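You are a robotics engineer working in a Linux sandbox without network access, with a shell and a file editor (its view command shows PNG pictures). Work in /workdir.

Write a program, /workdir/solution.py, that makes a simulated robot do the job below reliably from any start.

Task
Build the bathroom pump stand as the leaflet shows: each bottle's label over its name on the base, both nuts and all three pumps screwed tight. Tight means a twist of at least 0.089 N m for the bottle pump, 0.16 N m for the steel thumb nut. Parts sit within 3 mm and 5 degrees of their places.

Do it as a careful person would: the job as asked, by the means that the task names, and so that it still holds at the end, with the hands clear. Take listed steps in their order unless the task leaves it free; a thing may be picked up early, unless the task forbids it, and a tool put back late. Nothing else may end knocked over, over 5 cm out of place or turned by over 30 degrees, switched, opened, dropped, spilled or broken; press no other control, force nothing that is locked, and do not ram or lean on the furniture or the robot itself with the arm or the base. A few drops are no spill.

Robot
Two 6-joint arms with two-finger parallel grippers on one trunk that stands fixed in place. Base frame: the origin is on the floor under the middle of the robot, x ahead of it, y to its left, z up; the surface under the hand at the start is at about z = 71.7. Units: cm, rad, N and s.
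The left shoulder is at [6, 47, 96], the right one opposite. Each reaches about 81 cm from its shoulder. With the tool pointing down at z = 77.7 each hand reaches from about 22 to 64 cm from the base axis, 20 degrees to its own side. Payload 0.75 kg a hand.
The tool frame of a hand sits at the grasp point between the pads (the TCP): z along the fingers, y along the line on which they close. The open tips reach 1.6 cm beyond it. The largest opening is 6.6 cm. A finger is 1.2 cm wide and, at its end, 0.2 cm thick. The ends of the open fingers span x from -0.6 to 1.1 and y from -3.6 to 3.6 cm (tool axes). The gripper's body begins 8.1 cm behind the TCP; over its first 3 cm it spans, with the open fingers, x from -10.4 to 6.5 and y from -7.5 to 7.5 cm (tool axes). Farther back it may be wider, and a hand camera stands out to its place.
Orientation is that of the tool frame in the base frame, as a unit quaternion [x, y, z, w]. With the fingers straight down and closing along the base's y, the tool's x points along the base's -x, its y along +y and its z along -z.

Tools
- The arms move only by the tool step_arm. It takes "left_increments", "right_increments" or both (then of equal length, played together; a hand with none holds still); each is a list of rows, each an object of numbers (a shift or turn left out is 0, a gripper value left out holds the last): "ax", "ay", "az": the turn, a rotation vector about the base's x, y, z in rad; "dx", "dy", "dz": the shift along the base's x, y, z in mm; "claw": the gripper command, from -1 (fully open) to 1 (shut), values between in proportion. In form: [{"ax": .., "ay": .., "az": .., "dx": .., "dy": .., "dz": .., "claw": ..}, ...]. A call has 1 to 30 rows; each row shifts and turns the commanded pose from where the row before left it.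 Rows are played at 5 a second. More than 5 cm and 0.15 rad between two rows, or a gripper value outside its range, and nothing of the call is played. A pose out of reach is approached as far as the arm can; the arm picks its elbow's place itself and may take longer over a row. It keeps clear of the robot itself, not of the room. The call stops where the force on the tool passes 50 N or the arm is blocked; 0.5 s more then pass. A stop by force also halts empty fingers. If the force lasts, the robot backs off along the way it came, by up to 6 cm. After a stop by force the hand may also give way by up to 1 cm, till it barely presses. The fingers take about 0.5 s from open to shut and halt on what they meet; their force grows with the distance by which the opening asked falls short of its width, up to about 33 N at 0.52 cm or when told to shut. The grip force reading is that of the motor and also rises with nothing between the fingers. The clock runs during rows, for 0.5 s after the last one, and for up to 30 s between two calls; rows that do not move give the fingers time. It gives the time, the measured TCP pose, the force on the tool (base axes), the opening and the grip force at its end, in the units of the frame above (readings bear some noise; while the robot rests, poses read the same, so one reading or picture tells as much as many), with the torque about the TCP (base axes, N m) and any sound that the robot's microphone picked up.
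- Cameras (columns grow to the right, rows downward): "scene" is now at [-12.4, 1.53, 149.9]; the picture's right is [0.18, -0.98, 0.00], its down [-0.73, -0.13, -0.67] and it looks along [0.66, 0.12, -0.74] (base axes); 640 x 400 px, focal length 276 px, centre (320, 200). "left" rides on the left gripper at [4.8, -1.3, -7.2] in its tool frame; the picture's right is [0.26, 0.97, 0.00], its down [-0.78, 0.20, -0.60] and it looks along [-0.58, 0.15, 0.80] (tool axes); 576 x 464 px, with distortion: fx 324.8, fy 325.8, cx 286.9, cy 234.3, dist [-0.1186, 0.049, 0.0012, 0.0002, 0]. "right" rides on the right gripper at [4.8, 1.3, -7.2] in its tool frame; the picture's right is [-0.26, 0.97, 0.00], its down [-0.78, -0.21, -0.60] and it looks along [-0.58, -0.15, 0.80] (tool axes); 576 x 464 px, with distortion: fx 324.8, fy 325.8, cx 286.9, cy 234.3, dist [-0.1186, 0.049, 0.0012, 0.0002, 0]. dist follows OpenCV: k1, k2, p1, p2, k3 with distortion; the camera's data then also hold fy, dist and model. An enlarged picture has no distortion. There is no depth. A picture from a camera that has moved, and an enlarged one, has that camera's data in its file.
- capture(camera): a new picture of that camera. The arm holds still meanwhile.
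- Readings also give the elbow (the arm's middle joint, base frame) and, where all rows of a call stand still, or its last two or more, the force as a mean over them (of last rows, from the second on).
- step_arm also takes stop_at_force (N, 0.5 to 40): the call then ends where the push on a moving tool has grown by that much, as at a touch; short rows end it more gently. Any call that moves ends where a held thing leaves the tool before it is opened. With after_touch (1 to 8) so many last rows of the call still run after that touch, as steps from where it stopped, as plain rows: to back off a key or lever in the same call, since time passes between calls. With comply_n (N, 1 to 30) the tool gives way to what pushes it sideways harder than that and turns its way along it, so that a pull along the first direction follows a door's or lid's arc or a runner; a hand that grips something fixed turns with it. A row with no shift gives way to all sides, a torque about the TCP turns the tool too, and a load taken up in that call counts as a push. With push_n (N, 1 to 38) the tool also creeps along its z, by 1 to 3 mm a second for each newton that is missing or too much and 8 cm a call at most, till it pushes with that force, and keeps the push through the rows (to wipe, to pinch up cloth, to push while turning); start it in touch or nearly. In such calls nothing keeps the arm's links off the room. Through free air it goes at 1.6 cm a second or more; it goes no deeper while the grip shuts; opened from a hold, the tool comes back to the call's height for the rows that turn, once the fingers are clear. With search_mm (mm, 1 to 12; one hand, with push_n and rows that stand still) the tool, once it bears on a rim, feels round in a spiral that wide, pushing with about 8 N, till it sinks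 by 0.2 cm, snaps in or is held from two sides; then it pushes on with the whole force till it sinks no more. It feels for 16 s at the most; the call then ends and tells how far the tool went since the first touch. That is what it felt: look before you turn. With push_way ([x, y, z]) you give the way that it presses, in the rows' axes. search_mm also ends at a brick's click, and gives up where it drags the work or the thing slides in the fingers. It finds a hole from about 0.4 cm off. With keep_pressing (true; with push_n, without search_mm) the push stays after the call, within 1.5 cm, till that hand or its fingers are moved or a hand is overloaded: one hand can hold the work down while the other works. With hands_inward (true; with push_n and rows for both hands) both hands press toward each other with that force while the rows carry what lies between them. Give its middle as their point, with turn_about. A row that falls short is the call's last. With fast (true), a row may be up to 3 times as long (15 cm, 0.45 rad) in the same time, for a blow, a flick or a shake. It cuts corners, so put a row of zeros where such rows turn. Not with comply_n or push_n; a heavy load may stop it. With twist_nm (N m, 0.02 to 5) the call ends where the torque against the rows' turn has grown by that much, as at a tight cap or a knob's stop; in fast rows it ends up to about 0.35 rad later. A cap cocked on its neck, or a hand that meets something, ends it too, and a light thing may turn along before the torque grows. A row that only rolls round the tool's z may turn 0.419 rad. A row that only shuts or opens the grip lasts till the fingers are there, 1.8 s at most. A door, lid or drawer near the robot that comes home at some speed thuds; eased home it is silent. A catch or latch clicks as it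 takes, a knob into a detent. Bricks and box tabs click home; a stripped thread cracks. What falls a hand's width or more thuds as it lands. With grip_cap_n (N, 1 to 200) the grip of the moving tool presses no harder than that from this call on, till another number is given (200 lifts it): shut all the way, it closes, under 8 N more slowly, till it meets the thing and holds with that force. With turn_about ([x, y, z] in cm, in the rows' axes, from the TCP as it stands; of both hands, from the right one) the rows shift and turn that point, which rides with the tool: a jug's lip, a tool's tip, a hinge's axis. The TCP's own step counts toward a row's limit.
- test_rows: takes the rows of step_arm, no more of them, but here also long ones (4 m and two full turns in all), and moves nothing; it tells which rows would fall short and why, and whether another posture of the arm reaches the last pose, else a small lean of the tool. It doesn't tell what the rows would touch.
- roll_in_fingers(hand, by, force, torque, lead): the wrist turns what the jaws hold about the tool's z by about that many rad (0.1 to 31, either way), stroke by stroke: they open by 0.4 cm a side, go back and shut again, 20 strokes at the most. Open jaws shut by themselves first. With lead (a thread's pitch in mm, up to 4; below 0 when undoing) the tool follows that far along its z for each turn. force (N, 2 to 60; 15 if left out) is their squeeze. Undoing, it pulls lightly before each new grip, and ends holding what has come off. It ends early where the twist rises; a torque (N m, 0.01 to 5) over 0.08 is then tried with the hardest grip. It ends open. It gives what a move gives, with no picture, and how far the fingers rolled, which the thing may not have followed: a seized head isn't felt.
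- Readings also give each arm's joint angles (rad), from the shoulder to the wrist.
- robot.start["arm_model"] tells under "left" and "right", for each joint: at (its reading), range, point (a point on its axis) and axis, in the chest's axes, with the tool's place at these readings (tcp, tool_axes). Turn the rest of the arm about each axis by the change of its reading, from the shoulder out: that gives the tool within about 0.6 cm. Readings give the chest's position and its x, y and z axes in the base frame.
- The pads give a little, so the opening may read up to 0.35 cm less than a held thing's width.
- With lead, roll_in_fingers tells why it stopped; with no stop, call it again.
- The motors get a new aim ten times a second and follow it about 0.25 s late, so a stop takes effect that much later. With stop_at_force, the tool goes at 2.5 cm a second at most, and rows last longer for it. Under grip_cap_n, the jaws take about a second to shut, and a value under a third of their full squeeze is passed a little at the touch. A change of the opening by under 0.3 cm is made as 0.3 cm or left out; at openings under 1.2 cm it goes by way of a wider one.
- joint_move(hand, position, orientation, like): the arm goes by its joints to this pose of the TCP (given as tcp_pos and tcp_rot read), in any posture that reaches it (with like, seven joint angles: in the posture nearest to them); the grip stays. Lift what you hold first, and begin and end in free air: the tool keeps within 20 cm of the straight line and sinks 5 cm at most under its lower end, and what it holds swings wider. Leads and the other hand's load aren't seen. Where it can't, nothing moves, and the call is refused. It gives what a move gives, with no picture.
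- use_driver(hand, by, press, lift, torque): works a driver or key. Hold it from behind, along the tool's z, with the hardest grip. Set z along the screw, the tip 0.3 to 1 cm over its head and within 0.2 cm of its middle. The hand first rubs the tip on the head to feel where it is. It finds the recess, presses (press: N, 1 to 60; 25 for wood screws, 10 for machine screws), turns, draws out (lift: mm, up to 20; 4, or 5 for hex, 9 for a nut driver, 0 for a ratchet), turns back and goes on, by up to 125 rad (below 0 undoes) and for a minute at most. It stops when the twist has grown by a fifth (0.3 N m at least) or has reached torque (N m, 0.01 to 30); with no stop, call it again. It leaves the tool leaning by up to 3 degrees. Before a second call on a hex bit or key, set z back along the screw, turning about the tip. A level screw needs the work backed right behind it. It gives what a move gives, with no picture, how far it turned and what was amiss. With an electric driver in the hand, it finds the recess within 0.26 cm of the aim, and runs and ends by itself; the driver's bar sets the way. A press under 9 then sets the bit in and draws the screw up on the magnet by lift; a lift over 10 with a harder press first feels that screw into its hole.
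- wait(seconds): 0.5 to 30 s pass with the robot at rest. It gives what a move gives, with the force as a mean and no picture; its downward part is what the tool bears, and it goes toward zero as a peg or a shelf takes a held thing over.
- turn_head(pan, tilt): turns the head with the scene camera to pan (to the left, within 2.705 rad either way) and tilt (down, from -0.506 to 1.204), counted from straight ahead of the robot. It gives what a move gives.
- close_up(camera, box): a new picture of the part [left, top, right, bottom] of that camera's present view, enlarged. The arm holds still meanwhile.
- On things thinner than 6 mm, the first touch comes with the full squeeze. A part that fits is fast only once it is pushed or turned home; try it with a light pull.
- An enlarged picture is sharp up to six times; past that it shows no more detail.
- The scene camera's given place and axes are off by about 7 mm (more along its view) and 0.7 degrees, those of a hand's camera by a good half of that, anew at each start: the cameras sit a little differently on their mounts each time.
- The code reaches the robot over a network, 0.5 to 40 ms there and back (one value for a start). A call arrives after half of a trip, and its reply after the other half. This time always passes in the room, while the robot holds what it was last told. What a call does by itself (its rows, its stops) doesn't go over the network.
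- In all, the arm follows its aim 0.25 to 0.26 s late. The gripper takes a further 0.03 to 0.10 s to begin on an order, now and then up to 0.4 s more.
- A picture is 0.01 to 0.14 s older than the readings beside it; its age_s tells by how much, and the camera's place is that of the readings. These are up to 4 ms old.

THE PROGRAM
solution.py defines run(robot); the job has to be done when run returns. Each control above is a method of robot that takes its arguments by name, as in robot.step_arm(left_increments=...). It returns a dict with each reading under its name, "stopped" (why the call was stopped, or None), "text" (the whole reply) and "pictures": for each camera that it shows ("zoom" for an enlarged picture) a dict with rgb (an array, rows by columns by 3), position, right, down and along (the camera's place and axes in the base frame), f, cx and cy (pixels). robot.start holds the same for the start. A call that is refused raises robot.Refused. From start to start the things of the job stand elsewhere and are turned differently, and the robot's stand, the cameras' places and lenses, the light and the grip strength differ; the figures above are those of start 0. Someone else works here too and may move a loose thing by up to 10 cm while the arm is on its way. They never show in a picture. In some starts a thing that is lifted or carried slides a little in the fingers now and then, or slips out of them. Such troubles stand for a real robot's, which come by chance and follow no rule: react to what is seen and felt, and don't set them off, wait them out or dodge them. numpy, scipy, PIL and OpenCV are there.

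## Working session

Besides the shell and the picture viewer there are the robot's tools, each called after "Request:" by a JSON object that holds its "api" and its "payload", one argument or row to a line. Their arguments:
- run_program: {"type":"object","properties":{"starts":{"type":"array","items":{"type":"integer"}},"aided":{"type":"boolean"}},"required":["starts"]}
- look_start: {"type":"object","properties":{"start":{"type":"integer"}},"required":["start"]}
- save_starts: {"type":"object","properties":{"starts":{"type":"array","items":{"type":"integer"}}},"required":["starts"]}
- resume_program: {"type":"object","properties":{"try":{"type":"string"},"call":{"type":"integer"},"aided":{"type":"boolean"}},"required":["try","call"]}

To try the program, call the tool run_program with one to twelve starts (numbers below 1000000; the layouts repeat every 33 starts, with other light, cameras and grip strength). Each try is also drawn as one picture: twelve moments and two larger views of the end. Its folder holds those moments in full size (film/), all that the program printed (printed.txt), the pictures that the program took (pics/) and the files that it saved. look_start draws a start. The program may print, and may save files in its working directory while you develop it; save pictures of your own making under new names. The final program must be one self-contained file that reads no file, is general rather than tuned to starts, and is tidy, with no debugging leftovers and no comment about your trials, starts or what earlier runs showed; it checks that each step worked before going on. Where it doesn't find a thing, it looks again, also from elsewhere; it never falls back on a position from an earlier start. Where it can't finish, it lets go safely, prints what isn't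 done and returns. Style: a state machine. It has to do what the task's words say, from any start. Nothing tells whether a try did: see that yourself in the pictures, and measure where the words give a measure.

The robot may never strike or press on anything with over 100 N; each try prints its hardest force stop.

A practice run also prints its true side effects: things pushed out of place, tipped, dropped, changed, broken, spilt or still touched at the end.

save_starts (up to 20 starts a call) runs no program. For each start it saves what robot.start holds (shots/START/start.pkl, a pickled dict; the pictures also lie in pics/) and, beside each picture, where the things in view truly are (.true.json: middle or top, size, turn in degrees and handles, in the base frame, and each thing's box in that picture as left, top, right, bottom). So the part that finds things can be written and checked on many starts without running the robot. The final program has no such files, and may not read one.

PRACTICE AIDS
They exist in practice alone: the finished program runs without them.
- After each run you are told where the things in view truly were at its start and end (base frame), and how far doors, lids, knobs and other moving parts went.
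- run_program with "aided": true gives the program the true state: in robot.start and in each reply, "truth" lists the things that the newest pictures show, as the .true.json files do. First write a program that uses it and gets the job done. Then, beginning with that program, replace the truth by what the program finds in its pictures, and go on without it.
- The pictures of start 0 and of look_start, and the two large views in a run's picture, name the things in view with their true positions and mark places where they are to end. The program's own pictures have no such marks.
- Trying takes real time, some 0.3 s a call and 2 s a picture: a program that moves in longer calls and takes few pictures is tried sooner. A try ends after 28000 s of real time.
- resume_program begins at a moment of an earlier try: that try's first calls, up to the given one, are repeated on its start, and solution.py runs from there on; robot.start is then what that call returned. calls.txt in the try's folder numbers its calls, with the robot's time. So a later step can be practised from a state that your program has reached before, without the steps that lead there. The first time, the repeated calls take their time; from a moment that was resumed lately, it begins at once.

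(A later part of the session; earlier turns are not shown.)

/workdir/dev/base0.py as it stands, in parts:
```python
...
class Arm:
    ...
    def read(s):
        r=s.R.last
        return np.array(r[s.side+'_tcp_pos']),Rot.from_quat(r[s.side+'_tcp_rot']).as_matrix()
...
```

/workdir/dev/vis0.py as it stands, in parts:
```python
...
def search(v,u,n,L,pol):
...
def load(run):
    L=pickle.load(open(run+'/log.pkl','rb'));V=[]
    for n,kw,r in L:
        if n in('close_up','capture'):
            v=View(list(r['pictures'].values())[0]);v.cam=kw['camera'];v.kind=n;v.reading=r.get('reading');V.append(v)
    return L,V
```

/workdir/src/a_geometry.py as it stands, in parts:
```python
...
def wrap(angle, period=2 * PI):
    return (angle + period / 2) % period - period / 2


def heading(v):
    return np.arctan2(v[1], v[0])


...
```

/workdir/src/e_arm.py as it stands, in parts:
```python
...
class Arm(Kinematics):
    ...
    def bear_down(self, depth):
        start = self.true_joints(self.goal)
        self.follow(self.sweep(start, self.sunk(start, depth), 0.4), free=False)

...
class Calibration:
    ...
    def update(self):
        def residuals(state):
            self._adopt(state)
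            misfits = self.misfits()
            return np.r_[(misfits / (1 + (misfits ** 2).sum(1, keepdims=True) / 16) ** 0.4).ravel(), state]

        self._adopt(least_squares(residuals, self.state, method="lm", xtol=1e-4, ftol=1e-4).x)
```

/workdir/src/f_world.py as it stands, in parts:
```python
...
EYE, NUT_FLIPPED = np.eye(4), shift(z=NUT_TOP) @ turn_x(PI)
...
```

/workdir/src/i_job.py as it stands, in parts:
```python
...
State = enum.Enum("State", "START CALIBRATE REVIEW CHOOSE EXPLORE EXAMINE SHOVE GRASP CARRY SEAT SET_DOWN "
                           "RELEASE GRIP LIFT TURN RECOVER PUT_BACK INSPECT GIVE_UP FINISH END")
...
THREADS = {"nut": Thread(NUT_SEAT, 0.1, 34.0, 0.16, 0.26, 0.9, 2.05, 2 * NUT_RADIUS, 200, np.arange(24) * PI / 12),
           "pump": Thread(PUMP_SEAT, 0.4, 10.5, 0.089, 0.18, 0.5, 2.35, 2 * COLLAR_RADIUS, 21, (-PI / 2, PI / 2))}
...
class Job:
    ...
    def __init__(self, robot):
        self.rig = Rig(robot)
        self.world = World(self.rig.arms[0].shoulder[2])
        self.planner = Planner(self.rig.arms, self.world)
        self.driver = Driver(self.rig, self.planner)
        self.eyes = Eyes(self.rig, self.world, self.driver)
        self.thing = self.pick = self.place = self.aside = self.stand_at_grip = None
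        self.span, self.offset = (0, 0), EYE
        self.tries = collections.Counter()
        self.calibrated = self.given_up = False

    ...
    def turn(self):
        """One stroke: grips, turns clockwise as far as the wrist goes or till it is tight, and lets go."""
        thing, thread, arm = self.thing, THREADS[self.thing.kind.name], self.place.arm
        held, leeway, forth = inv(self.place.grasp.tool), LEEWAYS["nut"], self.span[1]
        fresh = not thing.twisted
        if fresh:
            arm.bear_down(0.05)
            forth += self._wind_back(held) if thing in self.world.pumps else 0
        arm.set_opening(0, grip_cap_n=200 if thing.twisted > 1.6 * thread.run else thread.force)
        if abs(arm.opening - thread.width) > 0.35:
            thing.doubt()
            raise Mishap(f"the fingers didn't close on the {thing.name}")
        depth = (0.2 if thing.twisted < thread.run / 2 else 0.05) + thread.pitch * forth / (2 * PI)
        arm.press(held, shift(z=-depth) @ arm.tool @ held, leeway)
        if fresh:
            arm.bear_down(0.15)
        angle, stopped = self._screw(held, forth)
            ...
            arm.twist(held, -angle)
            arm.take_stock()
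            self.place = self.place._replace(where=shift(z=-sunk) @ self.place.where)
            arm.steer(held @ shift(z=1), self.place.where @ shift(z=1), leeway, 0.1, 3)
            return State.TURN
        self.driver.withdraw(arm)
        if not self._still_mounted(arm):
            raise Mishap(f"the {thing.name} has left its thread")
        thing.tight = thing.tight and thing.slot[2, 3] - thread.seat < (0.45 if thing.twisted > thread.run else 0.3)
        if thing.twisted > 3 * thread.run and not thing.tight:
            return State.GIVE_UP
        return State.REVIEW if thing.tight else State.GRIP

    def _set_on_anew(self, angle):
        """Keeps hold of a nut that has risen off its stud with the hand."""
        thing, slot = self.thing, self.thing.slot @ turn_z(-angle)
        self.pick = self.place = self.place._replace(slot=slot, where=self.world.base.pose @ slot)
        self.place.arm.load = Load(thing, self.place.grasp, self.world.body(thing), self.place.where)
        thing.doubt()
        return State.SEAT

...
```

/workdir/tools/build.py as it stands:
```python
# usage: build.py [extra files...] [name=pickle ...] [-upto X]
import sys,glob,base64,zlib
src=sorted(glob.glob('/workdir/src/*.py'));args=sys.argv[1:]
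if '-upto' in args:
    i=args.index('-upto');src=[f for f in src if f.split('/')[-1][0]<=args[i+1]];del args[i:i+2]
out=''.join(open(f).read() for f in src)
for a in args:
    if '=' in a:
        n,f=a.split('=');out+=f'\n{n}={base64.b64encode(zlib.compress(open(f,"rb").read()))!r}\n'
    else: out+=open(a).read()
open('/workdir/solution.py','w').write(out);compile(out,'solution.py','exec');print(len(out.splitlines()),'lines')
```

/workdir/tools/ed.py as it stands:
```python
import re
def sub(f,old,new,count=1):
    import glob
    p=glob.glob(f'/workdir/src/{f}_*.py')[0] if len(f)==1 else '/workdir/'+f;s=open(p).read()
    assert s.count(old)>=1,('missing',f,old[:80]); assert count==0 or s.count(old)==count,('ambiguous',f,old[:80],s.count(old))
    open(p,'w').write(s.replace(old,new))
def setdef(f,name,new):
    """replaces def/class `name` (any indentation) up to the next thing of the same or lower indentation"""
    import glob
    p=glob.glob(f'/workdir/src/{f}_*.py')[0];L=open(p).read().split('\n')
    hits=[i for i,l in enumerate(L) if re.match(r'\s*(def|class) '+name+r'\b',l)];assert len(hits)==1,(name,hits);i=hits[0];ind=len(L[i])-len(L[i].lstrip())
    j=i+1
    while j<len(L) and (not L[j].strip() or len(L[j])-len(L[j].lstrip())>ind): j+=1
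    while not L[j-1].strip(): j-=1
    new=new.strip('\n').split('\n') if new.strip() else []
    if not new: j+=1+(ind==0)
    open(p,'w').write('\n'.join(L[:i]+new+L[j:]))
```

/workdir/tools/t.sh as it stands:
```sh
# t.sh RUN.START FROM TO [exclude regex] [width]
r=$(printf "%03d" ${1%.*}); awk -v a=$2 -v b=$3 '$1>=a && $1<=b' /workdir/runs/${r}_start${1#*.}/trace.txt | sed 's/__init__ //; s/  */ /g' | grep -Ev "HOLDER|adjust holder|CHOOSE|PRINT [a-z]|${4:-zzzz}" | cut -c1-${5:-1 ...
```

```bash
cd /workdir; cat dev/trace.py | head -120; grep -n "def twist" -A22 src/e_arm.py; grep -n "def relax" -A14 src/e_arm.py; grep -n "def bear_down" -A16 src/e_arm.py
```

```text
import pickle as _pk, time as _time, traceback as _tb, sys as _sys, io as _io, zlib as _zl, base64 as _b64, types as _ty
np.set_printoptions(precision=2, suppress=True, linewidth=220)
_G = globals(); _OUT = []; _REC = [None]; _ECHO = [False]
def _log(*a):
    r = _REC[0]; s = f'{r.n:4d} {r.clock:6.0f} ' if r else ''
    s += ' '.join(str(x) for x in a); _OUT.append(s)
    if _ECHO[0] and "fit<new>" not in s: print(s)
def _strip(r):
    r = dict(r); r['pictures'] = {k: {a: b for a, b in p.items() if a != 'rgb'} for k, p in r.get('pictures', {}).items()}; return r
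class _Rec:
    def __init__(s, robot, n=0):
        s.r = robot; s.log = []; s.Refused = robot.Refused; s.start = robot.start; s.n = n; s.clock = robot.start.get('clock', 0); s.truth = []
    def __getattr__(s, name):
        if name.startswith('_'): raise AttributeError(name)
        def f(**kw):
            try: r = getattr(s.r, name)(**kw)
            except s.Refused as e:
                s.log.append((s.n, name, kw, str(e))); raise
            s.n += 1; s.clock = r.get('clock', s.clock); s.log.append((s.n, name, kw, _strip(r)))
            if r.get('pictures') and 'truth' in r: s.truth = r['truth']
            return r
        return f
def _anything(where): return True
class _P(_pk.Pickler):
    def persistent_id(s, o):
        if isinstance(o, _Rec): return ('r', '')
        if isinstance(o, Kind): return ('k', o.name)
        if isinstance(o, State): return ('s', o.name)
        if isinstance(o, View): return ('v', (o.camera.tolist(),))
        if isinstance(o, (type, Shape)) and id(o) in s.names: return ('g', s.names[id(o)])
        if isinstance(o, functools.partial) or isinstance(o, _ty.FunctionType) and o.__globals__ is _G: return ('g', '_anything')
        if isinstance(o, np.ndarray) and o.ndim == 3 and o.size > 400000: return ('z', o.shape)
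class _U(_pk.Unpickler):
    def persistent_load(s, k):
        a, b = k
        if a == 'v': return View(dict(rgb=np.zeros((4, 4, 3)), f=1, cx=0, cy=0), np.array(b[0]))
        return s.robot if a == 'r' else KINDS[b] if a == 'k' else State[b] if a == 's' else np.zeros(b, np.uint8) if a == 'z' else _G[b]
def _dump(job):
    f = _io.BytesIO(); p = _P(f); p.names = {id(v): k for k, v in _G.items() if isinstance(v, Shape) or isinstance(v, type) and v.__module__ in (_G['__name__'], '__main__', 'builtins') and not hasattr(__import__('builtins'), k)}
    p.dump(job); return _zl.compress(f.getvalue(), 1)
def _load(b, robot):
    u = _U(_io.BytesIO(_zl.decompress(b))); u.robot = robot; return u.load()
def _nm(t):
    if t is None: return '-'
    W = _JOB[0].world; L = W.nuts if t in W.nuts else W.pumps if t in W.pumps else None
    return t.name.split()[0] + (str(L.index(t)) if L else '')
def _ps(m):
    if m is None: return 'None'
    tilt = np.degrees(np.arccos(np.clip(m[2, 2], -1, 1)))
    return f'({m[0,3]:.2f},{m[1,3]:.2f},{m[2,3]:.2f} y{np.degrees(heading(m[:3, 0] if tilt < 45 else m[:3, 2])):.1f} t{tilt:.1f})'
def _ds(a, b):
    d = difference(a, b); return f'd[{d[0]:.2f} {d[1]:.2f} {d[2]:.2f}|' + ' '.join(f'{x:.1f}' for x in np.degrees(d[3:])) + ']'
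def _vs(v):
    if v is None: return '-'
    z = (v.where @ v.grasp.tool)[:3, 2]
    return f"{v.arm.side[0]} w{v.grasp.width:.1f} t{np.degrees(np.arccos(np.clip(-z[2],-1,1))):.0f} o{v.opening-v.grasp.width:.1f} c{v.cost:.1f}" + (f' slot{v.slot[0,3]:.0f}' if v.slot is not None else f" @{v.where[0,3]:.0f},{v.where[1,3]:.0f}")
_TN = {'bottle': ('square', (0, 0, 6.7)), 'plate': ('collar plate', (0, 0, .25)), 'nut': ('steel thumb', (0, 0, .7)), 'pump': ('bottle pump', (0, -.72, -2.7)), 'holder': ('wooden pump', (0, 0, 5.35)), 'base': ('pump stand base', (0, 0, 6.9)), 'leaflet': ('pump stand leaf', (0, 0, 13.3))}
def _err(t):
    if t is None or t.pose is None or not _REC[0]: return ''
    key, c = _TN[t.kind.name]; c = put(t.pose, c); L = [x for x in _REC[0].truth if x['name'].startswith(key)]
    if not L: return ''
    x = min(L, key=lambda x: norm(c - x['centre'])); return f"ERR{c - x['centre']} y{x['yaw']:.0f} t{x['tilt']}"
_JOB = [None]
def _hook(cls, name, after=None, before=None):
    if not hasattr(cls, name): return
    old = getattr(cls, name)
    def new(*a, **k):
        t0 = _time.process_time(); memo = before(*a, **k) if before else None
        r = old(*a, **k)
        if after:
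            try: s = after(r, memo, *a, **k)
            except Exception as e: s = 'hookfail ' + repr(e)
            dt = _time.process_time() - t0
            if s: _log(' ' + name.strip('_').replace('init', ''), s, f'cpu{dt:.0f}' if dt > 3 else '')
        return r
    setattr(cls, name, new)
_SH = {id(v): k for k, v in _G.items() if isinstance(v, Shape)}
def _fit(r, m, f, shape, guess, views, *a, **k):
    who = _sys._getframe(2).f_code.co_name
    if who not in ('_search', 'refitted', '<listcomp>', '<genexpr>', 'review') and shape is not HOLDER: return f'fit<{who}> {_SH.get(id(shape), "")} q{f.quality:.2f} n{f.count} {_ds(f.pose, guess)}'
_hook(Fit, '__init__', _fit)
def _world(*a, **k): return ' '.join(f'{_nm(t)}' + ('?' if t.pose is None else f'({t.pose[0,3]:.0f},{t.pose[1,3]:.0f})') for t in _JOB[0].world.things if t.slot is None)
_hook(Eyes, 'find', _world)
_hook(Eyes, 'examine', lambda r, m, s, t, *a, **k: f'{_nm(t)} {_ps(t.pose)} {_err(t)} w{t.warmth:.2f} front{t.front_known}')
_hook(Eyes, 'adjust', lambda r, m, s, t, *a, **k: f'{_nm(t)} {r} {_ps(t.pose)} {_err(t)}' if t.pose is not m else '', lambda s, t, *a, **k: t.pose)
_hook(Eyes, 'see_load', lambda r, m, s, arm, *a, **k: f'{_ps(arm.load.thing.pose)} {_err(arm.load.thing)} open{arm.opening}')
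_hook(Eyes, 'see_stand', lambda r, m, s, *a, **k: f'{_ps(s.world.base.pose)} {_err(s.world.base)} drift{s.drift.nudge[[0,1,2]]} {np.degrees(s.drift.nudge[5]):.2f}')
_hook(Eyes, '_fit_mounted', lambda r, m, s, t, *a, **k: f'{_nm(t)} ' + (_ps(inv(s.world.base.last_pose) @ r) if r is not None else 'None') + _rel(t, a[0]))
def _rel(t, guess):
    if not _REC[0]: return ''
    key, c = _TN[t.kind.name]; L = [x for x in _REC[0].truth if x['name'].startswith(key)]; B = [x for x in _REC[0].truth if x['name'].startswith('pump stand base')]
    if not (L and B): return ''
    x = min(L, key=lambda x: norm(put(guess, c) - x['centre'])); return f" TRUE z{x['centre'][2] - c[2] - B[0]['foot_top_z'][0]:.1f} y{wrap(x['yaw'] - B[0]['yaw'], 360):.0f} t{x['tilt']}"
_hook(Job, '_lower', lambda r, m, s, end, h: f'to {h:.2f} at {r:.2f}')
_hook(Job, '_screw', lambda r, m, s, *a: f'{r[0]:.2f} {r[1]} total {s.thing.twisted:.1f} tight {s.thing.tight} idle {s.place.arm.idle_torque:.3f}')
_hook(Eyes, 'calibrate', lambda r, m, s: f'{r} {_ps(s.world.base.pose)} {_err(s.world.base)} pockets {np.array(s.world.pockets)} scene {_ds(s.scene_error, EYE)}')
_hook(Calibration, 'update', lambda r, m, s: f'{norm(s.misfits(), axis=1).round(1)}' if len(s.sights) % 8 == 0 else '')
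_hook(Planner, 'route', lambda r, m, s, t, bearer=None, aside=None, bold=False, **k: f'{_nm(t)} {"held " * bool(bearer)}{"aside " * bool(aside)}{"bold " * bool(bold)}' + (f'{_vs(r[0])} -> {_vs(r[1])}' if r else 'None'))
_hook(Planner, 'blockers', lambda r, m, s, t, *a, **k: f'{_nm(t)}: {[_nm(x) for x in r]}')
_hook(Planner, 'stroke', lambda r, m, s, t, *a: f'{_nm(t)} ' + (f'{_vs(r[0])} {np.array(r[1])} for {np.array(a[1])}' if r else 'None'))
_hook(Arm, 'steer', lambda r, m, s, held, target, *a, **k: f'{_REC[0].n - m} steps, miss {_ds(s.tool @ held, target)}', lambda *a, **k: _REC[0].n)
_hook(Arm, 'press', lambda r, m, s, held, target, *a, **k: f'miss {_ds(s.tool @ held, target)} F{s.rig.reply[s.side + "_wrist_force"]}')
_hook(Arm, 'set_opening', lambda r, m, s, w, **k: f'{s.side} {w:.1f} -> {s.opening} grip{s.rig.reply[s.side + "_grip_force"]}' if w == 0 else '')
_hook(Arm, 'twist', lambda r, m, s, held, angle, *a, **k: f'{angle:.2f} torque {r:.2f} z{(s.tool @ held)[2,3]:.2f}')
_hook(Job, '_feel_in', lambda r, m, s, *a: f'{r:.2f} ' + s.rig.reply['text'][:160].replace('\n', ' '))
_SNAPS = []; _STOP = _G.get('STOP', None)
class _Halt(BaseException): pass
def _state(name):
    old = getattr(Job, name.lower())
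    def new(job):
        rec = _REC[0]
        if _STOP and _STOP(job, name, rec): raise _Halt()
        if rec and not _ECHO[0]: _SNAPS.append((rec.n, name, _dump(job)))
        _log(name, _nm(job.thing)); t0 = _time.process_time()
        try: return old(job)
        except Exception as e:
            _log('!!', name, _nm(job.thing), repr(e)[:200], '@', '<'.join(f.name for f in _tb.extract_tb(e.__traceback__)[:0:-1] if f.name != 'new')); raise
    setattr(Job, name.lower(), new)
298:    def twist(self, held, angle):
299-        """Turns the held frame clockwise about its z axis; gives the torque that then acts against it."""
300-        q = self.true_joints(self.goal)
301-        start = self.forward(q) @ held
302-        targets = np.array([start @ turn_z(-step) for step in np.linspace(0, angle, int(abs(angle) / 0.41) + 2)[1:]])
303-        path = self.inverse(targets @ inv(held))
304-        if not (self.slack(path) > -0.07).all():
305-            raise Mishap("the hand can't turn that far")
306-        if abs(held[2, 2]) > 0.998:
307-            leeway = np.array([0.01, 0.01, 0.1, 0.06, 0.06, 0.01])
308-            path = [self.fine_step(np.r_[q[:3], exact[3:]], held, target, leeway)
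309-                    for exact, target in zip(path, targets)]
310-        self.follow(path, free=False, fast=True, rest=0)
311-        return -np.dot(self.rig.reply[self.side + "_wrist_torque"], self.tool_reading(self.rig.reply)[:3, 2])
312-
313-    def feel_idling(self):
314-        """In free air, learns the torque that the wrist reads from its own friction."""
315-        way = max((1, -1), key=lambda w: self.slack(self.q + (0, 0, 0, 0, 0, 0.4 * w * self.sign))[5:].min())
316-        self.idle_torque = np.mean([abs(self.twist(turn_x(PI), way * angle)) for angle in [0.1] * 4 + [-0.1] * 4])
317-
318-    def parts(self, q, opening):
319-        """The solids of fingers, palm and forearm."""
320-        _, elbow, _, tool = self.frames(q)
289:    def relax(self, bias=0.0):
290-        """Stops pressing, so that the hand won't jump; with a bias it creeps down rather than up."""
291-        q = self.sunk(self.q, bias)
292-        self.goal = self.reading_for(q)
293-        self.follow([q], free=False, rest=0)
294-
295-    def set_opening(self, width, **options):
296-        self.play([{"claw": float(np.clip(1 - 2 * width / FULL_OPENING, -1, 1))}], **options)
297-
298-    def twist(self, held, angle):
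299-        """Turns the held frame clockwise about its z axis; gives the torque that then acts against it."""
300-        q = self.true_joints(self.goal)
301-        start = self.forward(q) @ held
302-        targets = np.array([start @ turn_z(-step) for step in np.linspace(0, angle, int(abs(angle) / 0.41) + 2)[1:]])
303-        path = self.inverse(targets @ inv(held))
285:    def bear_down(self, depth):
286-        start = self.true_joints(self.goal)
287-        self.follow(self.sweep(start, self.sunk(start, depth), 0.4), free=False)
288-
289-    def relax(self, bias=0.0):
290-        """Stops pressing, so that the hand won't jump; with a bias it creeps down rather than up."""
291-        q = self.sunk(self.q, bias)
292-        self.goal = self.reading_for(q)
293-        self.follow([q], free=False, rest=0)
294-
295-    def set_opening(self, width, **options):
296-        self.play([{"claw": float(np.clip(1 - 2 * width / FULL_OPENING, -1, 1))}], **options)
297-
298-    def twist(self, held, angle):
299-        """Turns the held frame clockwise about its z axis; gives the torque that then acts against it."""
300-        q = self.true_joints(self.goal)
301-        start = self.forward(q) @ held
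```

```bash
cd /workdir; cat > dev/sp3.py <<'E'
import re,glob,sys,numpy as np
rows=[]
for f in sorted(glob.glob('/workdir/runs/0[78][0-9]_start*/trace.txt')):
    H={};cur=None;state=None
    for l in open(f):
        w=l.split()
        if len(w)<4: continue
        if w[2].isupper() and w[2].isalpha(): state,cur=w[2],w[3];h=H.setdefault(cur,dict(run=f.split('/')[-2],name=cur,lifts=0,seq=[]))
        if not cur or not cur.startswith('pump'): continue
        if w[2]=='LIFT': h['lifts']+=1;h['seq'].append('L')
        if w[2]=='TURN': h['seq'].append('T')
        m=re.search(r'fit_mounted (pump\d) \((\S+),(\S+),(\S+) y(\S+) .*TRUE z(\S+) y(\S+) t(\S+)',l)
        if m and m[1]==cur and state!='INSPECT':
            if 'call' not in h: h.update(s0=float(m[5]),y0=float(m[7]),z0=float(m[6]),t0=float(m[8]))
            h['y1']=float(m[7]);h['s1']=float(m[5]);h['seq'].append(f'{float(m[5]):.0f}/{m[7]}')
        if 'call' not in h and w[2]=='stroke': h['stroke']=' '.join(w[4:7])+' '+re.search(r'\[.*?\]',l)[0] if '[' in l else ''
        if w[2]=='TURN' and 'call' not in h: h['call']=int(w[0])
        if w[2]=='screw': h['total']=w[6]
    rows+=[h for h in H.values() if 'call' in h and 'y0' in h]
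for h in rows: h['d']=(h['y1']-h['y0']+180)%360-180
print(len(rows))
for k in ('y0','d','y1'): print(k,dict(zip(*[x.astype(int).tolist() for x in np.unique([h[k] for h in rows],return_counts=True)])))
print('seen-true before',np.percentile([h['s0']-h['y0'] for h in rows],[0,2,25,50,75,98,100]).round(1),'after',np.percentile([h['s1']-h['y1'] for h in rows],[0,2,25,50,75,98,100]).round(1))
for h in rows:
    if abs(h['y1'])>=5: print(h['run'],h['name'],h['call'],h['stroke'],h['total'],*h['seq'])
E
python3 dev/sp3.py
```

```text
186
y0 {-1: 8, 0: 17, 1: 58, 2: 73, 3: 28, 4: 2}
d {-18: 1, -4: 2, -3: 7, -2: 53, -1: 83, 0: 28, 1: 3, 3: 3, 5: 3, 6: 1, 8: 1, 79: 1}
y1 {-16: 1, -3: 4, -2: 11, -1: 30, 0: 44, 1: 61, 2: 20, 3: 5, 4: 2, 5: 1, 6: 2, 7: 2, 8: 1, 9: 1, 80: 1}
seen-true before [-1.7 -1.3 -0.6 -0.1  0.4  1.3  2.5] after [-2.2 -1.5 -0.5  0.1  0.5  1.6 72.8]
070_start477 pump1 743 l w3.0 t0 [-1.2  4.6] 12.6 -122/-122 -122/-122 L 1/2 1/2 T 94/93 92/93 T -80/-78 -78/-78 T 105/103 102/103 T 6/7
072_start500 pump0 861 r w3.0 t0 [-0.7  5.1] 12.5 44/45 45/45 L 1/1 1/1 T 58/58 57/58 T 129/127 129/127 T 7/6
075_start515 pump0 835 l w3.0 t0 [-1.8  3.9] 12.4 -90/-90 -89/-90 L 2/2 2/2 T 125/126 126/126 T -40/-40 -40/-40 T 135/136 136/136 T 7/8
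080_start709 pump1 734 l w3.0 t0 [-2.5  3.3] 12.4 180/-180 -180/-180 L 2/1 1/1 T 161/162 163/162 T -4/-4 -5/-4 T 173/173 174/173 T 10/9
080_start709 pump2 1073 l w3.0 t0 [-2.3  3.4] 12.5 -91/-92 -92/-92 L 2/3 3/3 T 158/159 159/159 T -13/-14 -14/-14 T 169/169 169/169 T 7/6
080_start727 pump2 920 l w3.0 t0 [-1.9  3.9] 12.5 149/150 150/150 L 3/2 3/2 T 130/129 130/129 T -37/-37 -37/-37 T 140/140 140/140 T 9/7
080_start732 pump0 685 l w3.0 t0 [-1.9  3.9] 12.9 -104/-104 -104/-104 L 2/2 2/2 T 127/127 127/127 T -38/-39 -38/-39 T 140/140 140/140 T -15/-16
080_start744 pump0 1087 r w3.0 t0 [-0.9  4.9] 12.8 67/66 66/66 L 1/1 2/1 T 68/69 70/69 T -96/-97 -98/-97 T 77/80 80/80 T
080_start775 pump1 718 l w3.0 t0 [-2.5  3.2] 12.5 177/178 178/178 L 2/2 1/2 T 168/170 170/170 T -4/-3 -4/-3 T 179/179 179/179 T 6/5
```

```bash
cd /workdir; cat > dev/sp4.py <<'E'
import re,glob,sys,numpy as np,pickle
rows=[]
for f in sorted(glob.glob('/workdir/runs/%s_start*/trace.txt'%(sys.argv[1] if len(sys.argv)>1 else '0[78][0-9]'))):
    H={};cur=None;state=None
    for l in open(f):
        w=l.split()
        if len(w)<4: continue
        if w[2].isupper() and w[2].isalpha(): state,cur=w[2],w[3];h=H.setdefault(cur,dict(run=f.split('/')[-2],name=cur))
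        if not cur or not cur.startswith('pump'): continue
        if w[2]=='TURN': h['tw']=[];h['call']=int(w[0]);h['from']=h.get('y1');h.setdefault('y0',h.get('y1'))
        m=re.search(r'fit_mounted (pump\d) \((\S+),(\S+),(\S+) y(\S+) .*TRUE z(\S+) y(\S+) t(\S+)',l)
        if m and m[1]==cur and state!='INSPECT': h['y1']=float(m[7]);h['s1']=float(m[5])
        if w[2]=='stroke': h['arm']=w[4]+w[6] if len(w)>6 else ''
        if state=='TURN' and w[2]=='twist': h['tw'].append((float(w[3]),float(w[5])))
        if w[2]=='screw': h['total']=float(w[6]);h['idle']=float(w[10]);h['angle']=float(w[3]);h['stop']=w[4]
    rows+=[h for h in H.values() if 'total' in h]
def show(h): print(h['run'][:3],h['run'][-3:],h['name'],h['call'],h['arm'],'y',h['y0'],h['y1'],'from',h['from'],'hand %.0f'%np.degrees(h['angle']),'idle',h['idle'],*[f'{"" if a>.1 else "s"}{t-h["idle"]:.2f}' for a,t in h['tw'][-8:]])
for h in rows:
    if h['y1']-h['y0']>=1: show(h)
print()
for h in [h for h in rows if h['y1']-h['y0']<1][::9]: show(h)
pickle.dump(rows,open('/tmp/rows.pkl','wb'))
E
python3 dev/sp4.py; sh tools/t.sh 80.744 1115 1200 "fit<|see_stand|steer" 130 | tail -50
```

```text
070 477 pump1 802 lt0 y 2.0 7.0 from 103.0 hand 100 idle 0.107 0.03 -0.02 0.01 -0.01 0.06 0.12 s0.18 s0.26
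072 492 pump2 807 rt0 y 1.0 2.0 from 134.0 hand 138 idle 0.109 -0.01 0.03 0.03 -0.03 0.03 0.03 0.07 0.30
072 500 pump0 910 lt0 y 1.0 6.0 from 127.0 hand 123 idle 0.083 0.03 -0.01 -0.03 -0.00 0.03 0.16 s0.21 s0.19
075 515 pump0 890 lt0 y 2.0 8.0 from 136.0 hand 131 idle 0.129 0.03 -0.01 -0.02 0.06 0.02 0.15 s0.18 s0.19
075 515 pump2 1038 lt0 y 1.0 4.0 from 137.0 hand 135 idle 0.129 0.00 0.01 -0.01 0.07 0.14 s0.13 s0.20 s0.22
078 536 pump2 1150 lt0 y 2.0 3.0 from 173.0 hand 170 idle 0.092 0.07 0.08 s0.11 s0.11 s0.12 s0.17 s0.17 s0.17
078 541 pump0 733 lt0 y 3.0 4.0 from 140.0 hand 150 idle 0.138 -0.05 -0.02 0.01 0.02 0.04 0.10 s0.04 0.31
080 709 pump1 788 lt0 y 1.0 9.0 from 173.0 hand 166 idle 0.095 0.05 0.11 s0.10 s0.07 0.11 s0.15 s0.18 s0.27
080 709 pump2 1130 lt0 y 3.0 6.0 from 169.0 hand 164 idle 0.112 0.05 0.09 s0.13 s0.12 s0.11 s0.15 s0.19 s0.16
080 727 pump2 978 lt0 y 2.0 7.0 from 140.0 hand 135 idle 0.09 0.01 0.01 0.01 0.06 0.11 s0.15 s0.19 s0.24
080 744 pump0 1144 rt0 y 1.0 80.0 from 80.0 hand 92 idle 0.093 -0.01 -0.04 -0.03 -0.00 0.02 0.01 0.07 0.43
080 775 pump1 770 lt0 y 2.0 5.0 from 179.0 hand 175 idle 0.113 0.04 0.02 0.01 0.03 0.09 s0.18 s0.19 s0.19

070 433 pump2 772 lt0 y -1.0 -1.0 from 165.0 hand 167 idle 0.078 0.06 0.05 0.06 0.11 s0.13 s0.17 s0.16 s0.50
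070 436 pump0 724 lt0 y 2.0 1.0 from 137.0 hand 150 idle 0.126 -0.02 -0.06 -0.03 0.05 0.04 0.08 s0.04 0.26
070 439 pump0 897 lt0 y 2.0 0.0 from 154.0 hand 167 idle 0.113 0.01 0.03 0.05 0.01 0.08 s0.04 0.08 0.49
070 475 pump0 785 lt0 y 3.0 2.0 from 139.0 hand 142 idle 0.123 -0.01 -0.03 -0.05 0.05 -0.00 0.14 s0.14 s0.44
072 489 pump0 791 lt0 y 2.0 0.0 from 130.0 hand 136 idle 0.116 -0.02 -0.01 -0.02 -0.04 0.05 0.12 s0.15 s0.55
072 492 pump1 1145 rt0 y 1.0 -3.0 from 53.0 hand 58 idle 0.108 0.02 0.01 -0.04 0.11 s0.10 s0.11 s0.34
072 496 pump2 1083 lt0 y 1.0 -1.0 from 138.0 hand 142 idle 0.109 -0.04 -0.04 0.03 0.03 0.05 0.16 s0.15 s0.40
072 499 pump2 997 lt0 y 2.0 1.0 from 150.0 hand 162 idle 0.088 0.06 0.04 0.12 s0.08 s0.14 s0.12 s0.04 0.38
075 513 pump0 969 rt0 y 0.0 -1.0 from 72.0 hand 80 idle 0.105 0.01 0.01 0.03 -0.00 0.01 0.07 0.53
075 516 pump2 1271 rt0 y 0.0 -2.0 from 62.0 hand 69 idle 0.139 0.00 -0.02 0.00 0.03 0.08 0.39
075 519 pump2 1129 lt0 y 1.0 1.0 from 125.0 hand 126 idle 0.097 -0.04 -0.02 0.01 -0.03 -0.03 0.01 0.06 0.41
075 543 pump0 819 lt0 y 2.0 0.0 from 98.0 hand 103 idle 0.125 0.02 -0.02 -0.01 0.02 0.02 0.02 0.08 0.47
077 557 pump1 1115 rt0 y 2.0 1.0 from 74.0 hand 77 idle 0.106 0.01 0.01 0.08 s0.09 s0.08 s0.19 s0.13 s0.47
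078 508 pump2 1255 lt0 y 1.0 0.0 from 2.0 hand 15 idle 0.121 0.22 s0.21
078 535 pump2 1122 lt0 y 1.0 0.0 from 129.0 hand 134 idle 0.13 -0.02 -0.02 -0.01 0.02 0.07 0.09 s0.13 s0.35
078 554 pump1 879 rt0 y 2.0 0.0 from 92.0 hand 96 idle 0.124 -0.04 -0.04 -0.02 -0.01 0.03 0.08 0.13 s0.46
080 706 pump1 1091 lt0 y 2.0 0.0 from 148.0 hand 154 idle 0.126 -0.01 0.00 -0.05 -0.01 0.01 0.14 s0.13 s0.36
080 727 pump0 811 lt0 y 2.0 0.0 from 146.0 hand 148 idle 0.102 -0.01 -0.03 0.11 s0.12 s0.23 s0.15 s0.15 s0.24
080 739 pump1 966 lt0 y 0.0 -1.0 from 136.0 hand 142 idle 0.132 -0.03 -0.00 -0.00 -0.02 0.12 s0.11 s0.08 0.62
080 747 pump2 1221 rt0 y 2.0 1.0 from 60.0 hand 69 idle 0.128 -0.06 -0.01 0.00 0.07 0.06 0.42
1129 1295 twist 1.20 torque 0.09 z84.58 
1130 1296 twist 1.20 torque 0.13 z84.50 
1131 1297 twist 0.20 torque 0.14 z84.51 
1132 1298 twist 0.20 torque 0.16 z84.51 
1133 1298 twist 0.20 torque 0.16 z84.49 
1134 1299 twist 0.20 torque 0.14 z84.45 
1134 1299 screw 3.20 False total 11.2 tight False idle 0.093 
1139 1303 fit_mounted pump0 (6.25,-0.06,12.91 y76.7 t1.0) TRUE z13.0 y80 t0 
1139 1303 GRIP pump0
1139 1303 stroke pump0 r w3.0 t0 o1.4 c0.0 slot6 [-2.7 3. ] for [6.28] 
1142 1307 fit_mounted pump0 (6.27,-0.11,13.06 y80.2 t0.2) TRUE z13.0 y80 t0 
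1144 1311 TURN pump0
1145 1312 set_opening right 0.0 -> 2.96 grip19.8 
1146 1313 press miss d[0.00 0.01 0.23|-0.0 -0.0 -0.1] F[-2.2, -3.6, 6.7] 
1147 1314 twist 0.20 torque 0.08 z84.35 
1148 1315 twist 0.20 torque 0.05 z84.35 
1150 1316 twist 0.20 torque 0.06 z84.31 
1151 1317 twist 0.20 torque 0.09 z84.31 
1152 1318 twist 0.20 torque 0.11 z84.29 
1153 1319 twist 0.20 torque 0.10 z84.30 
1154 1319 twist 0.20 torque 0.16 z84.30 
1155 1320 twist 0.20 torque 0.52 z84.23 
1155 1320 screw 1.60 True total 12.8 tight True idle 0.093 
1160 1324 RECOVER pump0
1161 1328 REVIEW pump0
1167 1328 find leaflet(72,8) holder(37,-44) base(36,-10) cpu7
1167 1328 find leaflet(72,8) holder(37,-44) base(36,-10) 
1167 1328 route holder r w5.0 t0 o1.6 c0.3 @37,-44 -> r w5.0 t0 o1.6 c0.3 slot5 
1167 1328 GRASP holder
1176 1347 set_opening right 0.0 -> 4.98 grip32.7 
1177 1349 CARRY holder
1178 1349 see_load (37.05,-43.94,74.57 y110.7 t0.4) ERR[0.55 0.33 0.22] y-69 t0 open4.98 
1180 1352 see_load (60.80,-28.84,74.16 y105.9 t1.5) ERR[0.41 0.15 0.11] y-74 t1 open4.98 
1180 1352 SET_DOWN holder
1183 1356 press miss d[0.20 -0.08 0.36|-0.3 -0.3 -0.2] F[-0.1, 0.7, -0.1] 
1183 1356 RELEASE holder
1186 1359 EXAMINE holder
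1190 1362 find leaflet(72,8) holder(61,-29) base(36,-10) 
1190 1362 find leaflet(72,8) holder(61,-29) base(36,-10) 
1190 1362 examine holder (61.07,-28.91,71.30 y105.9 t0.3) ERR[ 0.49 0.09 -0.05] y-74 t0 w0.00 frontTrue 
1190 1362 INSPECT holder
1197 1365 find leaflet(72,8) holder(61,-29) base(36,-11) 
1197 1365 find leaflet(72,8) holder(61,-29) base(36,-11) 
1198 1365 fit_mounted nut0 (11.59,-0.04,12.47 y-13.8 t0.9) TRUE z12.5 y-155 t0 
1198 1365 fit_mounted nut1 (-11.56,0.02,12.57 y98.7 t0.7) TRUE z12.5 y-50 t0 
1198 1365 fit_mounted pump0 (6.19,-0.05,12.93 y0.0 t0.9) TRUE z12.9 y1 t0 
1198 1365 fit_mounted pump1 (-6.28,-0.05,12.98 y-0.3 t1.0) TRUE z12.9 y0 t0 
1198 1365 fit_mounted pump2 (-0.05,-0.05,12.94 y-1.1 t0.9) TRUE z12.9 y-1 t0 
1198 1365 FINISH holder
1198 1365 PRINT The pump stand is built.
```

```bash
cd /workdir; cat > dev/sp5.py <<'E'
import pickle,numpy as np,re,glob
R=pickle.load(open('/tmp/rows.pkl','rb'));P=[]
for h in R:
    if abs(h['y1'])>12 or h['from'] is None: continue
    left=(h['from']-h['y0']+1.3)%360
    for a,t in h['tw']:
        left-=np.degrees(a);P.append((h['arm'][0]=='l',left,t-h['idle'],h['from']%360-left))
P=np.array(P)
for L in (1,0):
    print('left' if L else 'right')
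    for lo,hi in ((-20,-6),(-6,-3),(-3,0),(0,3),(3,6),(6,10),(10,15),(15,20),(20,27),(27,35),(35,50),(50,80),(80,200)):
        q=P[(P[:,0]==L)&(P[:,1]>=lo)&(P[:,1]<hi),2]
        if len(q): print(f'  {lo:4d}..{hi:4d} n{len(q):4d}',np.percentile(q,[0,10,50,90,100]).round(2))
# nuts: last stroke
N=[]
for f in sorted(glob.glob('/workdir/runs/0[78][0-9]_start*/trace.txt')):
    H={};cur=None
    for l in open(f):
        w=l.split()
        if len(w)<4: continue
        if w[2].isupper() and w[2].isalpha(): state,cur=w[2],w[3];h=H.setdefault(cur,dict(run=f.split('/')[-2],name=cur,free=[]))
        if not cur or not cur.startswith('nut'): continue
        if w[2]=='TURN': h['tw']=[]
        if state=='TURN' and w[2]=='twist' and float(w[3])>0: h['tw'].append((float(w[3]),float(w[5])))
        if w[2]=='screw':
            h['total']=float(w[6]);h['idle']=float(w[10]);h['last']=[(a,t-h['idle']) for a,t in h['tw']]
            if w[4]=='False' and h['total']<36: h['free']+=[t for a,t in h['last']]
    N+=[h for h in H.values() if 'total' in h]
print('nuts',len(N),'total',np.percentile([h['total'] for h in N],[0,2,10,50,90,100]),'free torque',np.percentile(sum([h['free'] for h in N],[]),[0,1,50,99,99.9,100]).round(2))
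for h in sorted(N,key=lambda h:h['total'])[:6]+sorted(N,key=lambda h:h['last'][-1][1])[:6]: print(h['run'],h['name'],h['total'],*[f'{"" if a>.1 else "s"}{t:.2f}' for a,t in h['last'][-9:]])
E
python3 dev/sp5.py; cat >> dev/sp3.py <<'E'
d=np.array([(h['s1']-h['s0'],h['d']) for h in rows if abs(h['d'])<12]);print('seen d normal',np.percentile(d[d[:,1]<=1,0],[0,50,90,95,98,100]).round(1),'early',d[d[:,1]>1].tolist())
E
python3 dev/sp3.py | tail -1
```

```text
left
   -20..  -6 n  38 [0.21 0.25 0.35 0.51 0.6 ]
    -6..  -3 n  67 [0.12 0.27 0.41 0.59 0.64]
    -3..   0 n  82 [0.04 0.1  0.17 0.44 0.63]
     0..   3 n  71 [0.03 0.07 0.12 0.19 0.26]
     3..   6 n  78 [0.03 0.07 0.12 0.19 0.24]
     6..  10 n  64 [0.04 0.07 0.13 0.19 0.26]
    10..  15 n 107 [-0.01  0.04  0.09  0.15  0.18]
    15..  20 n  63 [-0.01  0.03  0.08  0.11  0.16]
    20..  27 n  95 [-0.08 -0.01  0.03  0.07  0.13]
    27..  35 n  60 [-0.06 -0.04  0.01  0.06  0.1 ]
    35..  50 n 207 [-0.1  -0.05 -0.    0.04  0.11]
    50..  80 n 317 [-0.1  -0.04 -0.01  0.03  0.1 ]
    80.. 200 n 488 [-0.12 -0.05 -0.01  0.03  0.07]
right
   -20..  -6 n  15 [0.19 0.22 0.35 0.49 0.52]
    -6..  -3 n  24 [0.15 0.26 0.38 0.6  0.62]
    -3..   0 n  16 [0.04 0.1  0.19 0.41 0.55]
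     0..   3 n  16 [0.05 0.07 0.11 0.17 0.22]
     3..   6 n  22 [0.02 0.04 0.09 0.13 0.19]
     6..  10 n  15 [0.03 0.05 0.08 0.13 0.15]
    10..  15 n  14 [0.04 0.05 0.08 0.09 0.09]
    15..  20 n  27 [-0.04  0.01  0.03  0.07  0.08]
    20..  27 n  14 [-0.02  0.    0.02  0.05  0.05]
    27..  35 n  33 [-0.06 -0.04 -0.01  0.02  0.06]
    35..  50 n  49 [-0.08 -0.04 -0.    0.03  0.04]
    50..  80 n  58 [-0.06 -0.04  0.    0.03  0.06]
    80.. 200 n  19 [-0.05 -0.03 -0.01  0.03  0.07]
nuts 126 total [37.4 37.7 37.8 38.  38.3 43.6] free torque [-0.12 -0.07  0.02  0.12  0.14  0.15]
070_start436 nut1 37.4 0.02 0.03 0.03 0.04 0.02 0.13 s0.18 s0.21 s0.33
070_start436 nut0 37.5 0.03 -0.03 -0.01 -0.04 -0.02 0.06 0.22 s0.25 s0.39
070_start433 nut1 37.7 0.04 -0.04 -0.04 0.01 -0.02 -0.01 -0.01 0.25 s0.35
070_start440 nut0 37.7 0.02 0.01 0.00 0.03 0.09 s0.17 s0.25 s0.31 s0.33
077_start524 nut1 37.7 0.02 0.02 0.01 0.01 0.06 0.11 s0.17 s0.25 s0.33
078_start535 nut0 37.7 -0.03 0.02 0.01 0.01 -0.05 0.01 0.04 0.26 s0.35
075_start517 nut0 38.2 0.01 -0.01 0.01 0.26 s0.26 s0.25 s0.17 s0.17 s0.11
072_start496 nut1 38.1 -0.08 -0.04 0.07 0.28 s0.24 s0.26 s0.17 s0.13 s0.14
075_start510 nut1 43.6 0.02 0.01 0.06 0.13 s0.13 s0.21 s0.28 s0.21 s0.15
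078_start508 nut0 38.3 -0.04 -0.02 0.07 0.14 s0.21 s0.26 s0.26 s0.24 s0.22
070_start434 nut1 37.9 -0.07 -0.02 -0.02 -0.04 -0.02 0.09 s0.18 s0.30 s0.26
072_start494 nut1 37.8 -0.02 0.02 0.02 0.10 s0.15 s0.22 s0.19 s0.30 s0.26
seen d normal [-4.8 -1.1  0.2  0.5  0.8 71.6] early [[5.1000000000000005, 5.0], [5.5, 5.0], [5.6, 6.0], [3.4, 3.0], [9.700000000000001, 8.0], [4.7, 3.0], [5.8999999999999995, 5.0], [4.5, 3.0]]
```

```bash
cd /workdir; python3 - <<'E'
exec(open('/workdir/tools/ed.py').read())
sub('i','''        if fresh:
            arm.bear_down(0.05)
''','''        if fresh:
            self.first_headings[thing] = heading(thing.slot[:3, 0])
            arm.bear_down(0.05)
''')
sub('i','''        thing.tight = thing.tight and thing.slot[2, 3] - thread.seat < (0.45 if thing.twisted > thread.run else 0.3)
''','''        thing.tight = thing.tight and self._is_home()
''')
sub('i','''    def _set_on_anew(self, angle):''','''    def _is_home(self):
        """Tells whether a part that felt tight is seen down on its seat, a pump also with its last turn complete."""
        thing, thread = self.thing, THREADS[self.thing.kind.name]
        short = 0.03 < wrap(heading(thing.slot[:3, 0]) - self.first_headings[thing]) < 1
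        if short and thing in self.world.pumps and self.tries[State.TURN, thing] < 3:
            return False
        return thing.slot[2, 3] - thread.seat < (0.45 if thing.twisted > thread.run else 0.3)

    def _set_on_anew(self, angle):''')
sub('i','''        self.span, self.offset = (0, 0), EYE
''','''        self.span, self.offset, self.first_headings = (0, 0), EYE, {}
''')
E
grep -n "twisted" src/*.py | grep "twisted *=\|twisted,\|twisted =" ; cat tools/snap.py; tail -32 dev/trace.py
```

```text
src/f_world.py:78:        self.last_pose, self.unexplored, self.warmth, self.moves, self.twisted = None, 1.0, 0.0, 0, 0.0
src/i_job.py:379:        arm.load, thing.twisted = None, 0.0
src/i_job.py:533:            step = min(room - angle, 0.07 if twists[-1] > 0.08 else np.clip(thread.run - thing.twisted, 0.2, 1.2))
src/i_job.py:535:            angle, thing.twisted = angle + step, thing.twisted + step
# snap.py RUN.START CALL [STATE] -> dev/snap.pkl, prints the call to resume from
import sys,pickle
r,s=sys.argv[1].split('.');S=pickle.load(open('/workdir/runs/%03d_start%s/snaps.pkl'%(int(r),s),'rb'))
x=[x for x in S if x[0]<=int(sys.argv[2]) and (len(sys.argv)<4 or x[1]==sys.argv[3])][-1];pickle.dump(x,open('/workdir/dev/snap.pkl','wb'));print(x[0],x[1],len(x[2]))
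_SNAPS = []; _STOP = _G.get('STOP', None)
class _Halt(BaseException): pass
def _state(name):
    old = getattr(Job, name.lower())
    def new(job):
        rec = _REC[0]
        if _STOP and _STOP(job, name, rec): raise _Halt()
        if rec and not _ECHO[0]: _SNAPS.append((rec.n, name, _dump(job)))
        _log(name, _nm(job.thing)); t0 = _time.process_time()
        try: return old(job)
        except Exception as e:
            _log('!!', name, _nm(job.thing), repr(e)[:200], '@', '<'.join(f.name for f in _tb.extract_tb(e.__traceback__)[:0:-1] if f.name != 'new')); raise
    setattr(Job, name.lower(), new)
for _s in State:
    if _s.name != 'END': _state(_s.name)
def run(robot):
    rec = _REC[0] = _Rec(robot); t0 = _time.process_time(); say = print
    _G['print'] = lambda *a: _log('PRINT', *a)
    try:
        if 'SNAP' in _G:
            rec.n, name, blob = _pk.loads(_zl.decompress(_b64.b64decode(SNAP)))
            job = _JOB[0] = _load(blob, rec)
            if 'PATCH' in _G: name = PATCH(job) or name
            job.run(State[name])
        else:
            job = _JOB[0] = Job(rec); job.run()
    except _Halt: _log('HALT')
    except BaseException: _log('!! CRASH', _tb.format_exc()); say(_tb.format_exc()[-700:])
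    finally:
        _G['print'] = say
        open('trace.txt', 'w').write('\n'.join(_OUT) + '\n'); _pk.dump((rec.start, rec.log), open('log.pkl', 'wb')); _pk.dump(_SNAPS, open('snaps.pkl', 'wb'))
        say(f'calls {rec.n} clock {rec.clock:.0f} cpu {_time.process_time() - t0:.0f} mishaps {sum("!!" in l for l in _OUT)}', _OUT[-1][12:300])
```

```bash
cd /workdir; awk 'length>120{print FILENAME": "FNR}' src/*.py; python3 tools/build.py dev/trace.py
```

```text
3318 lines
```

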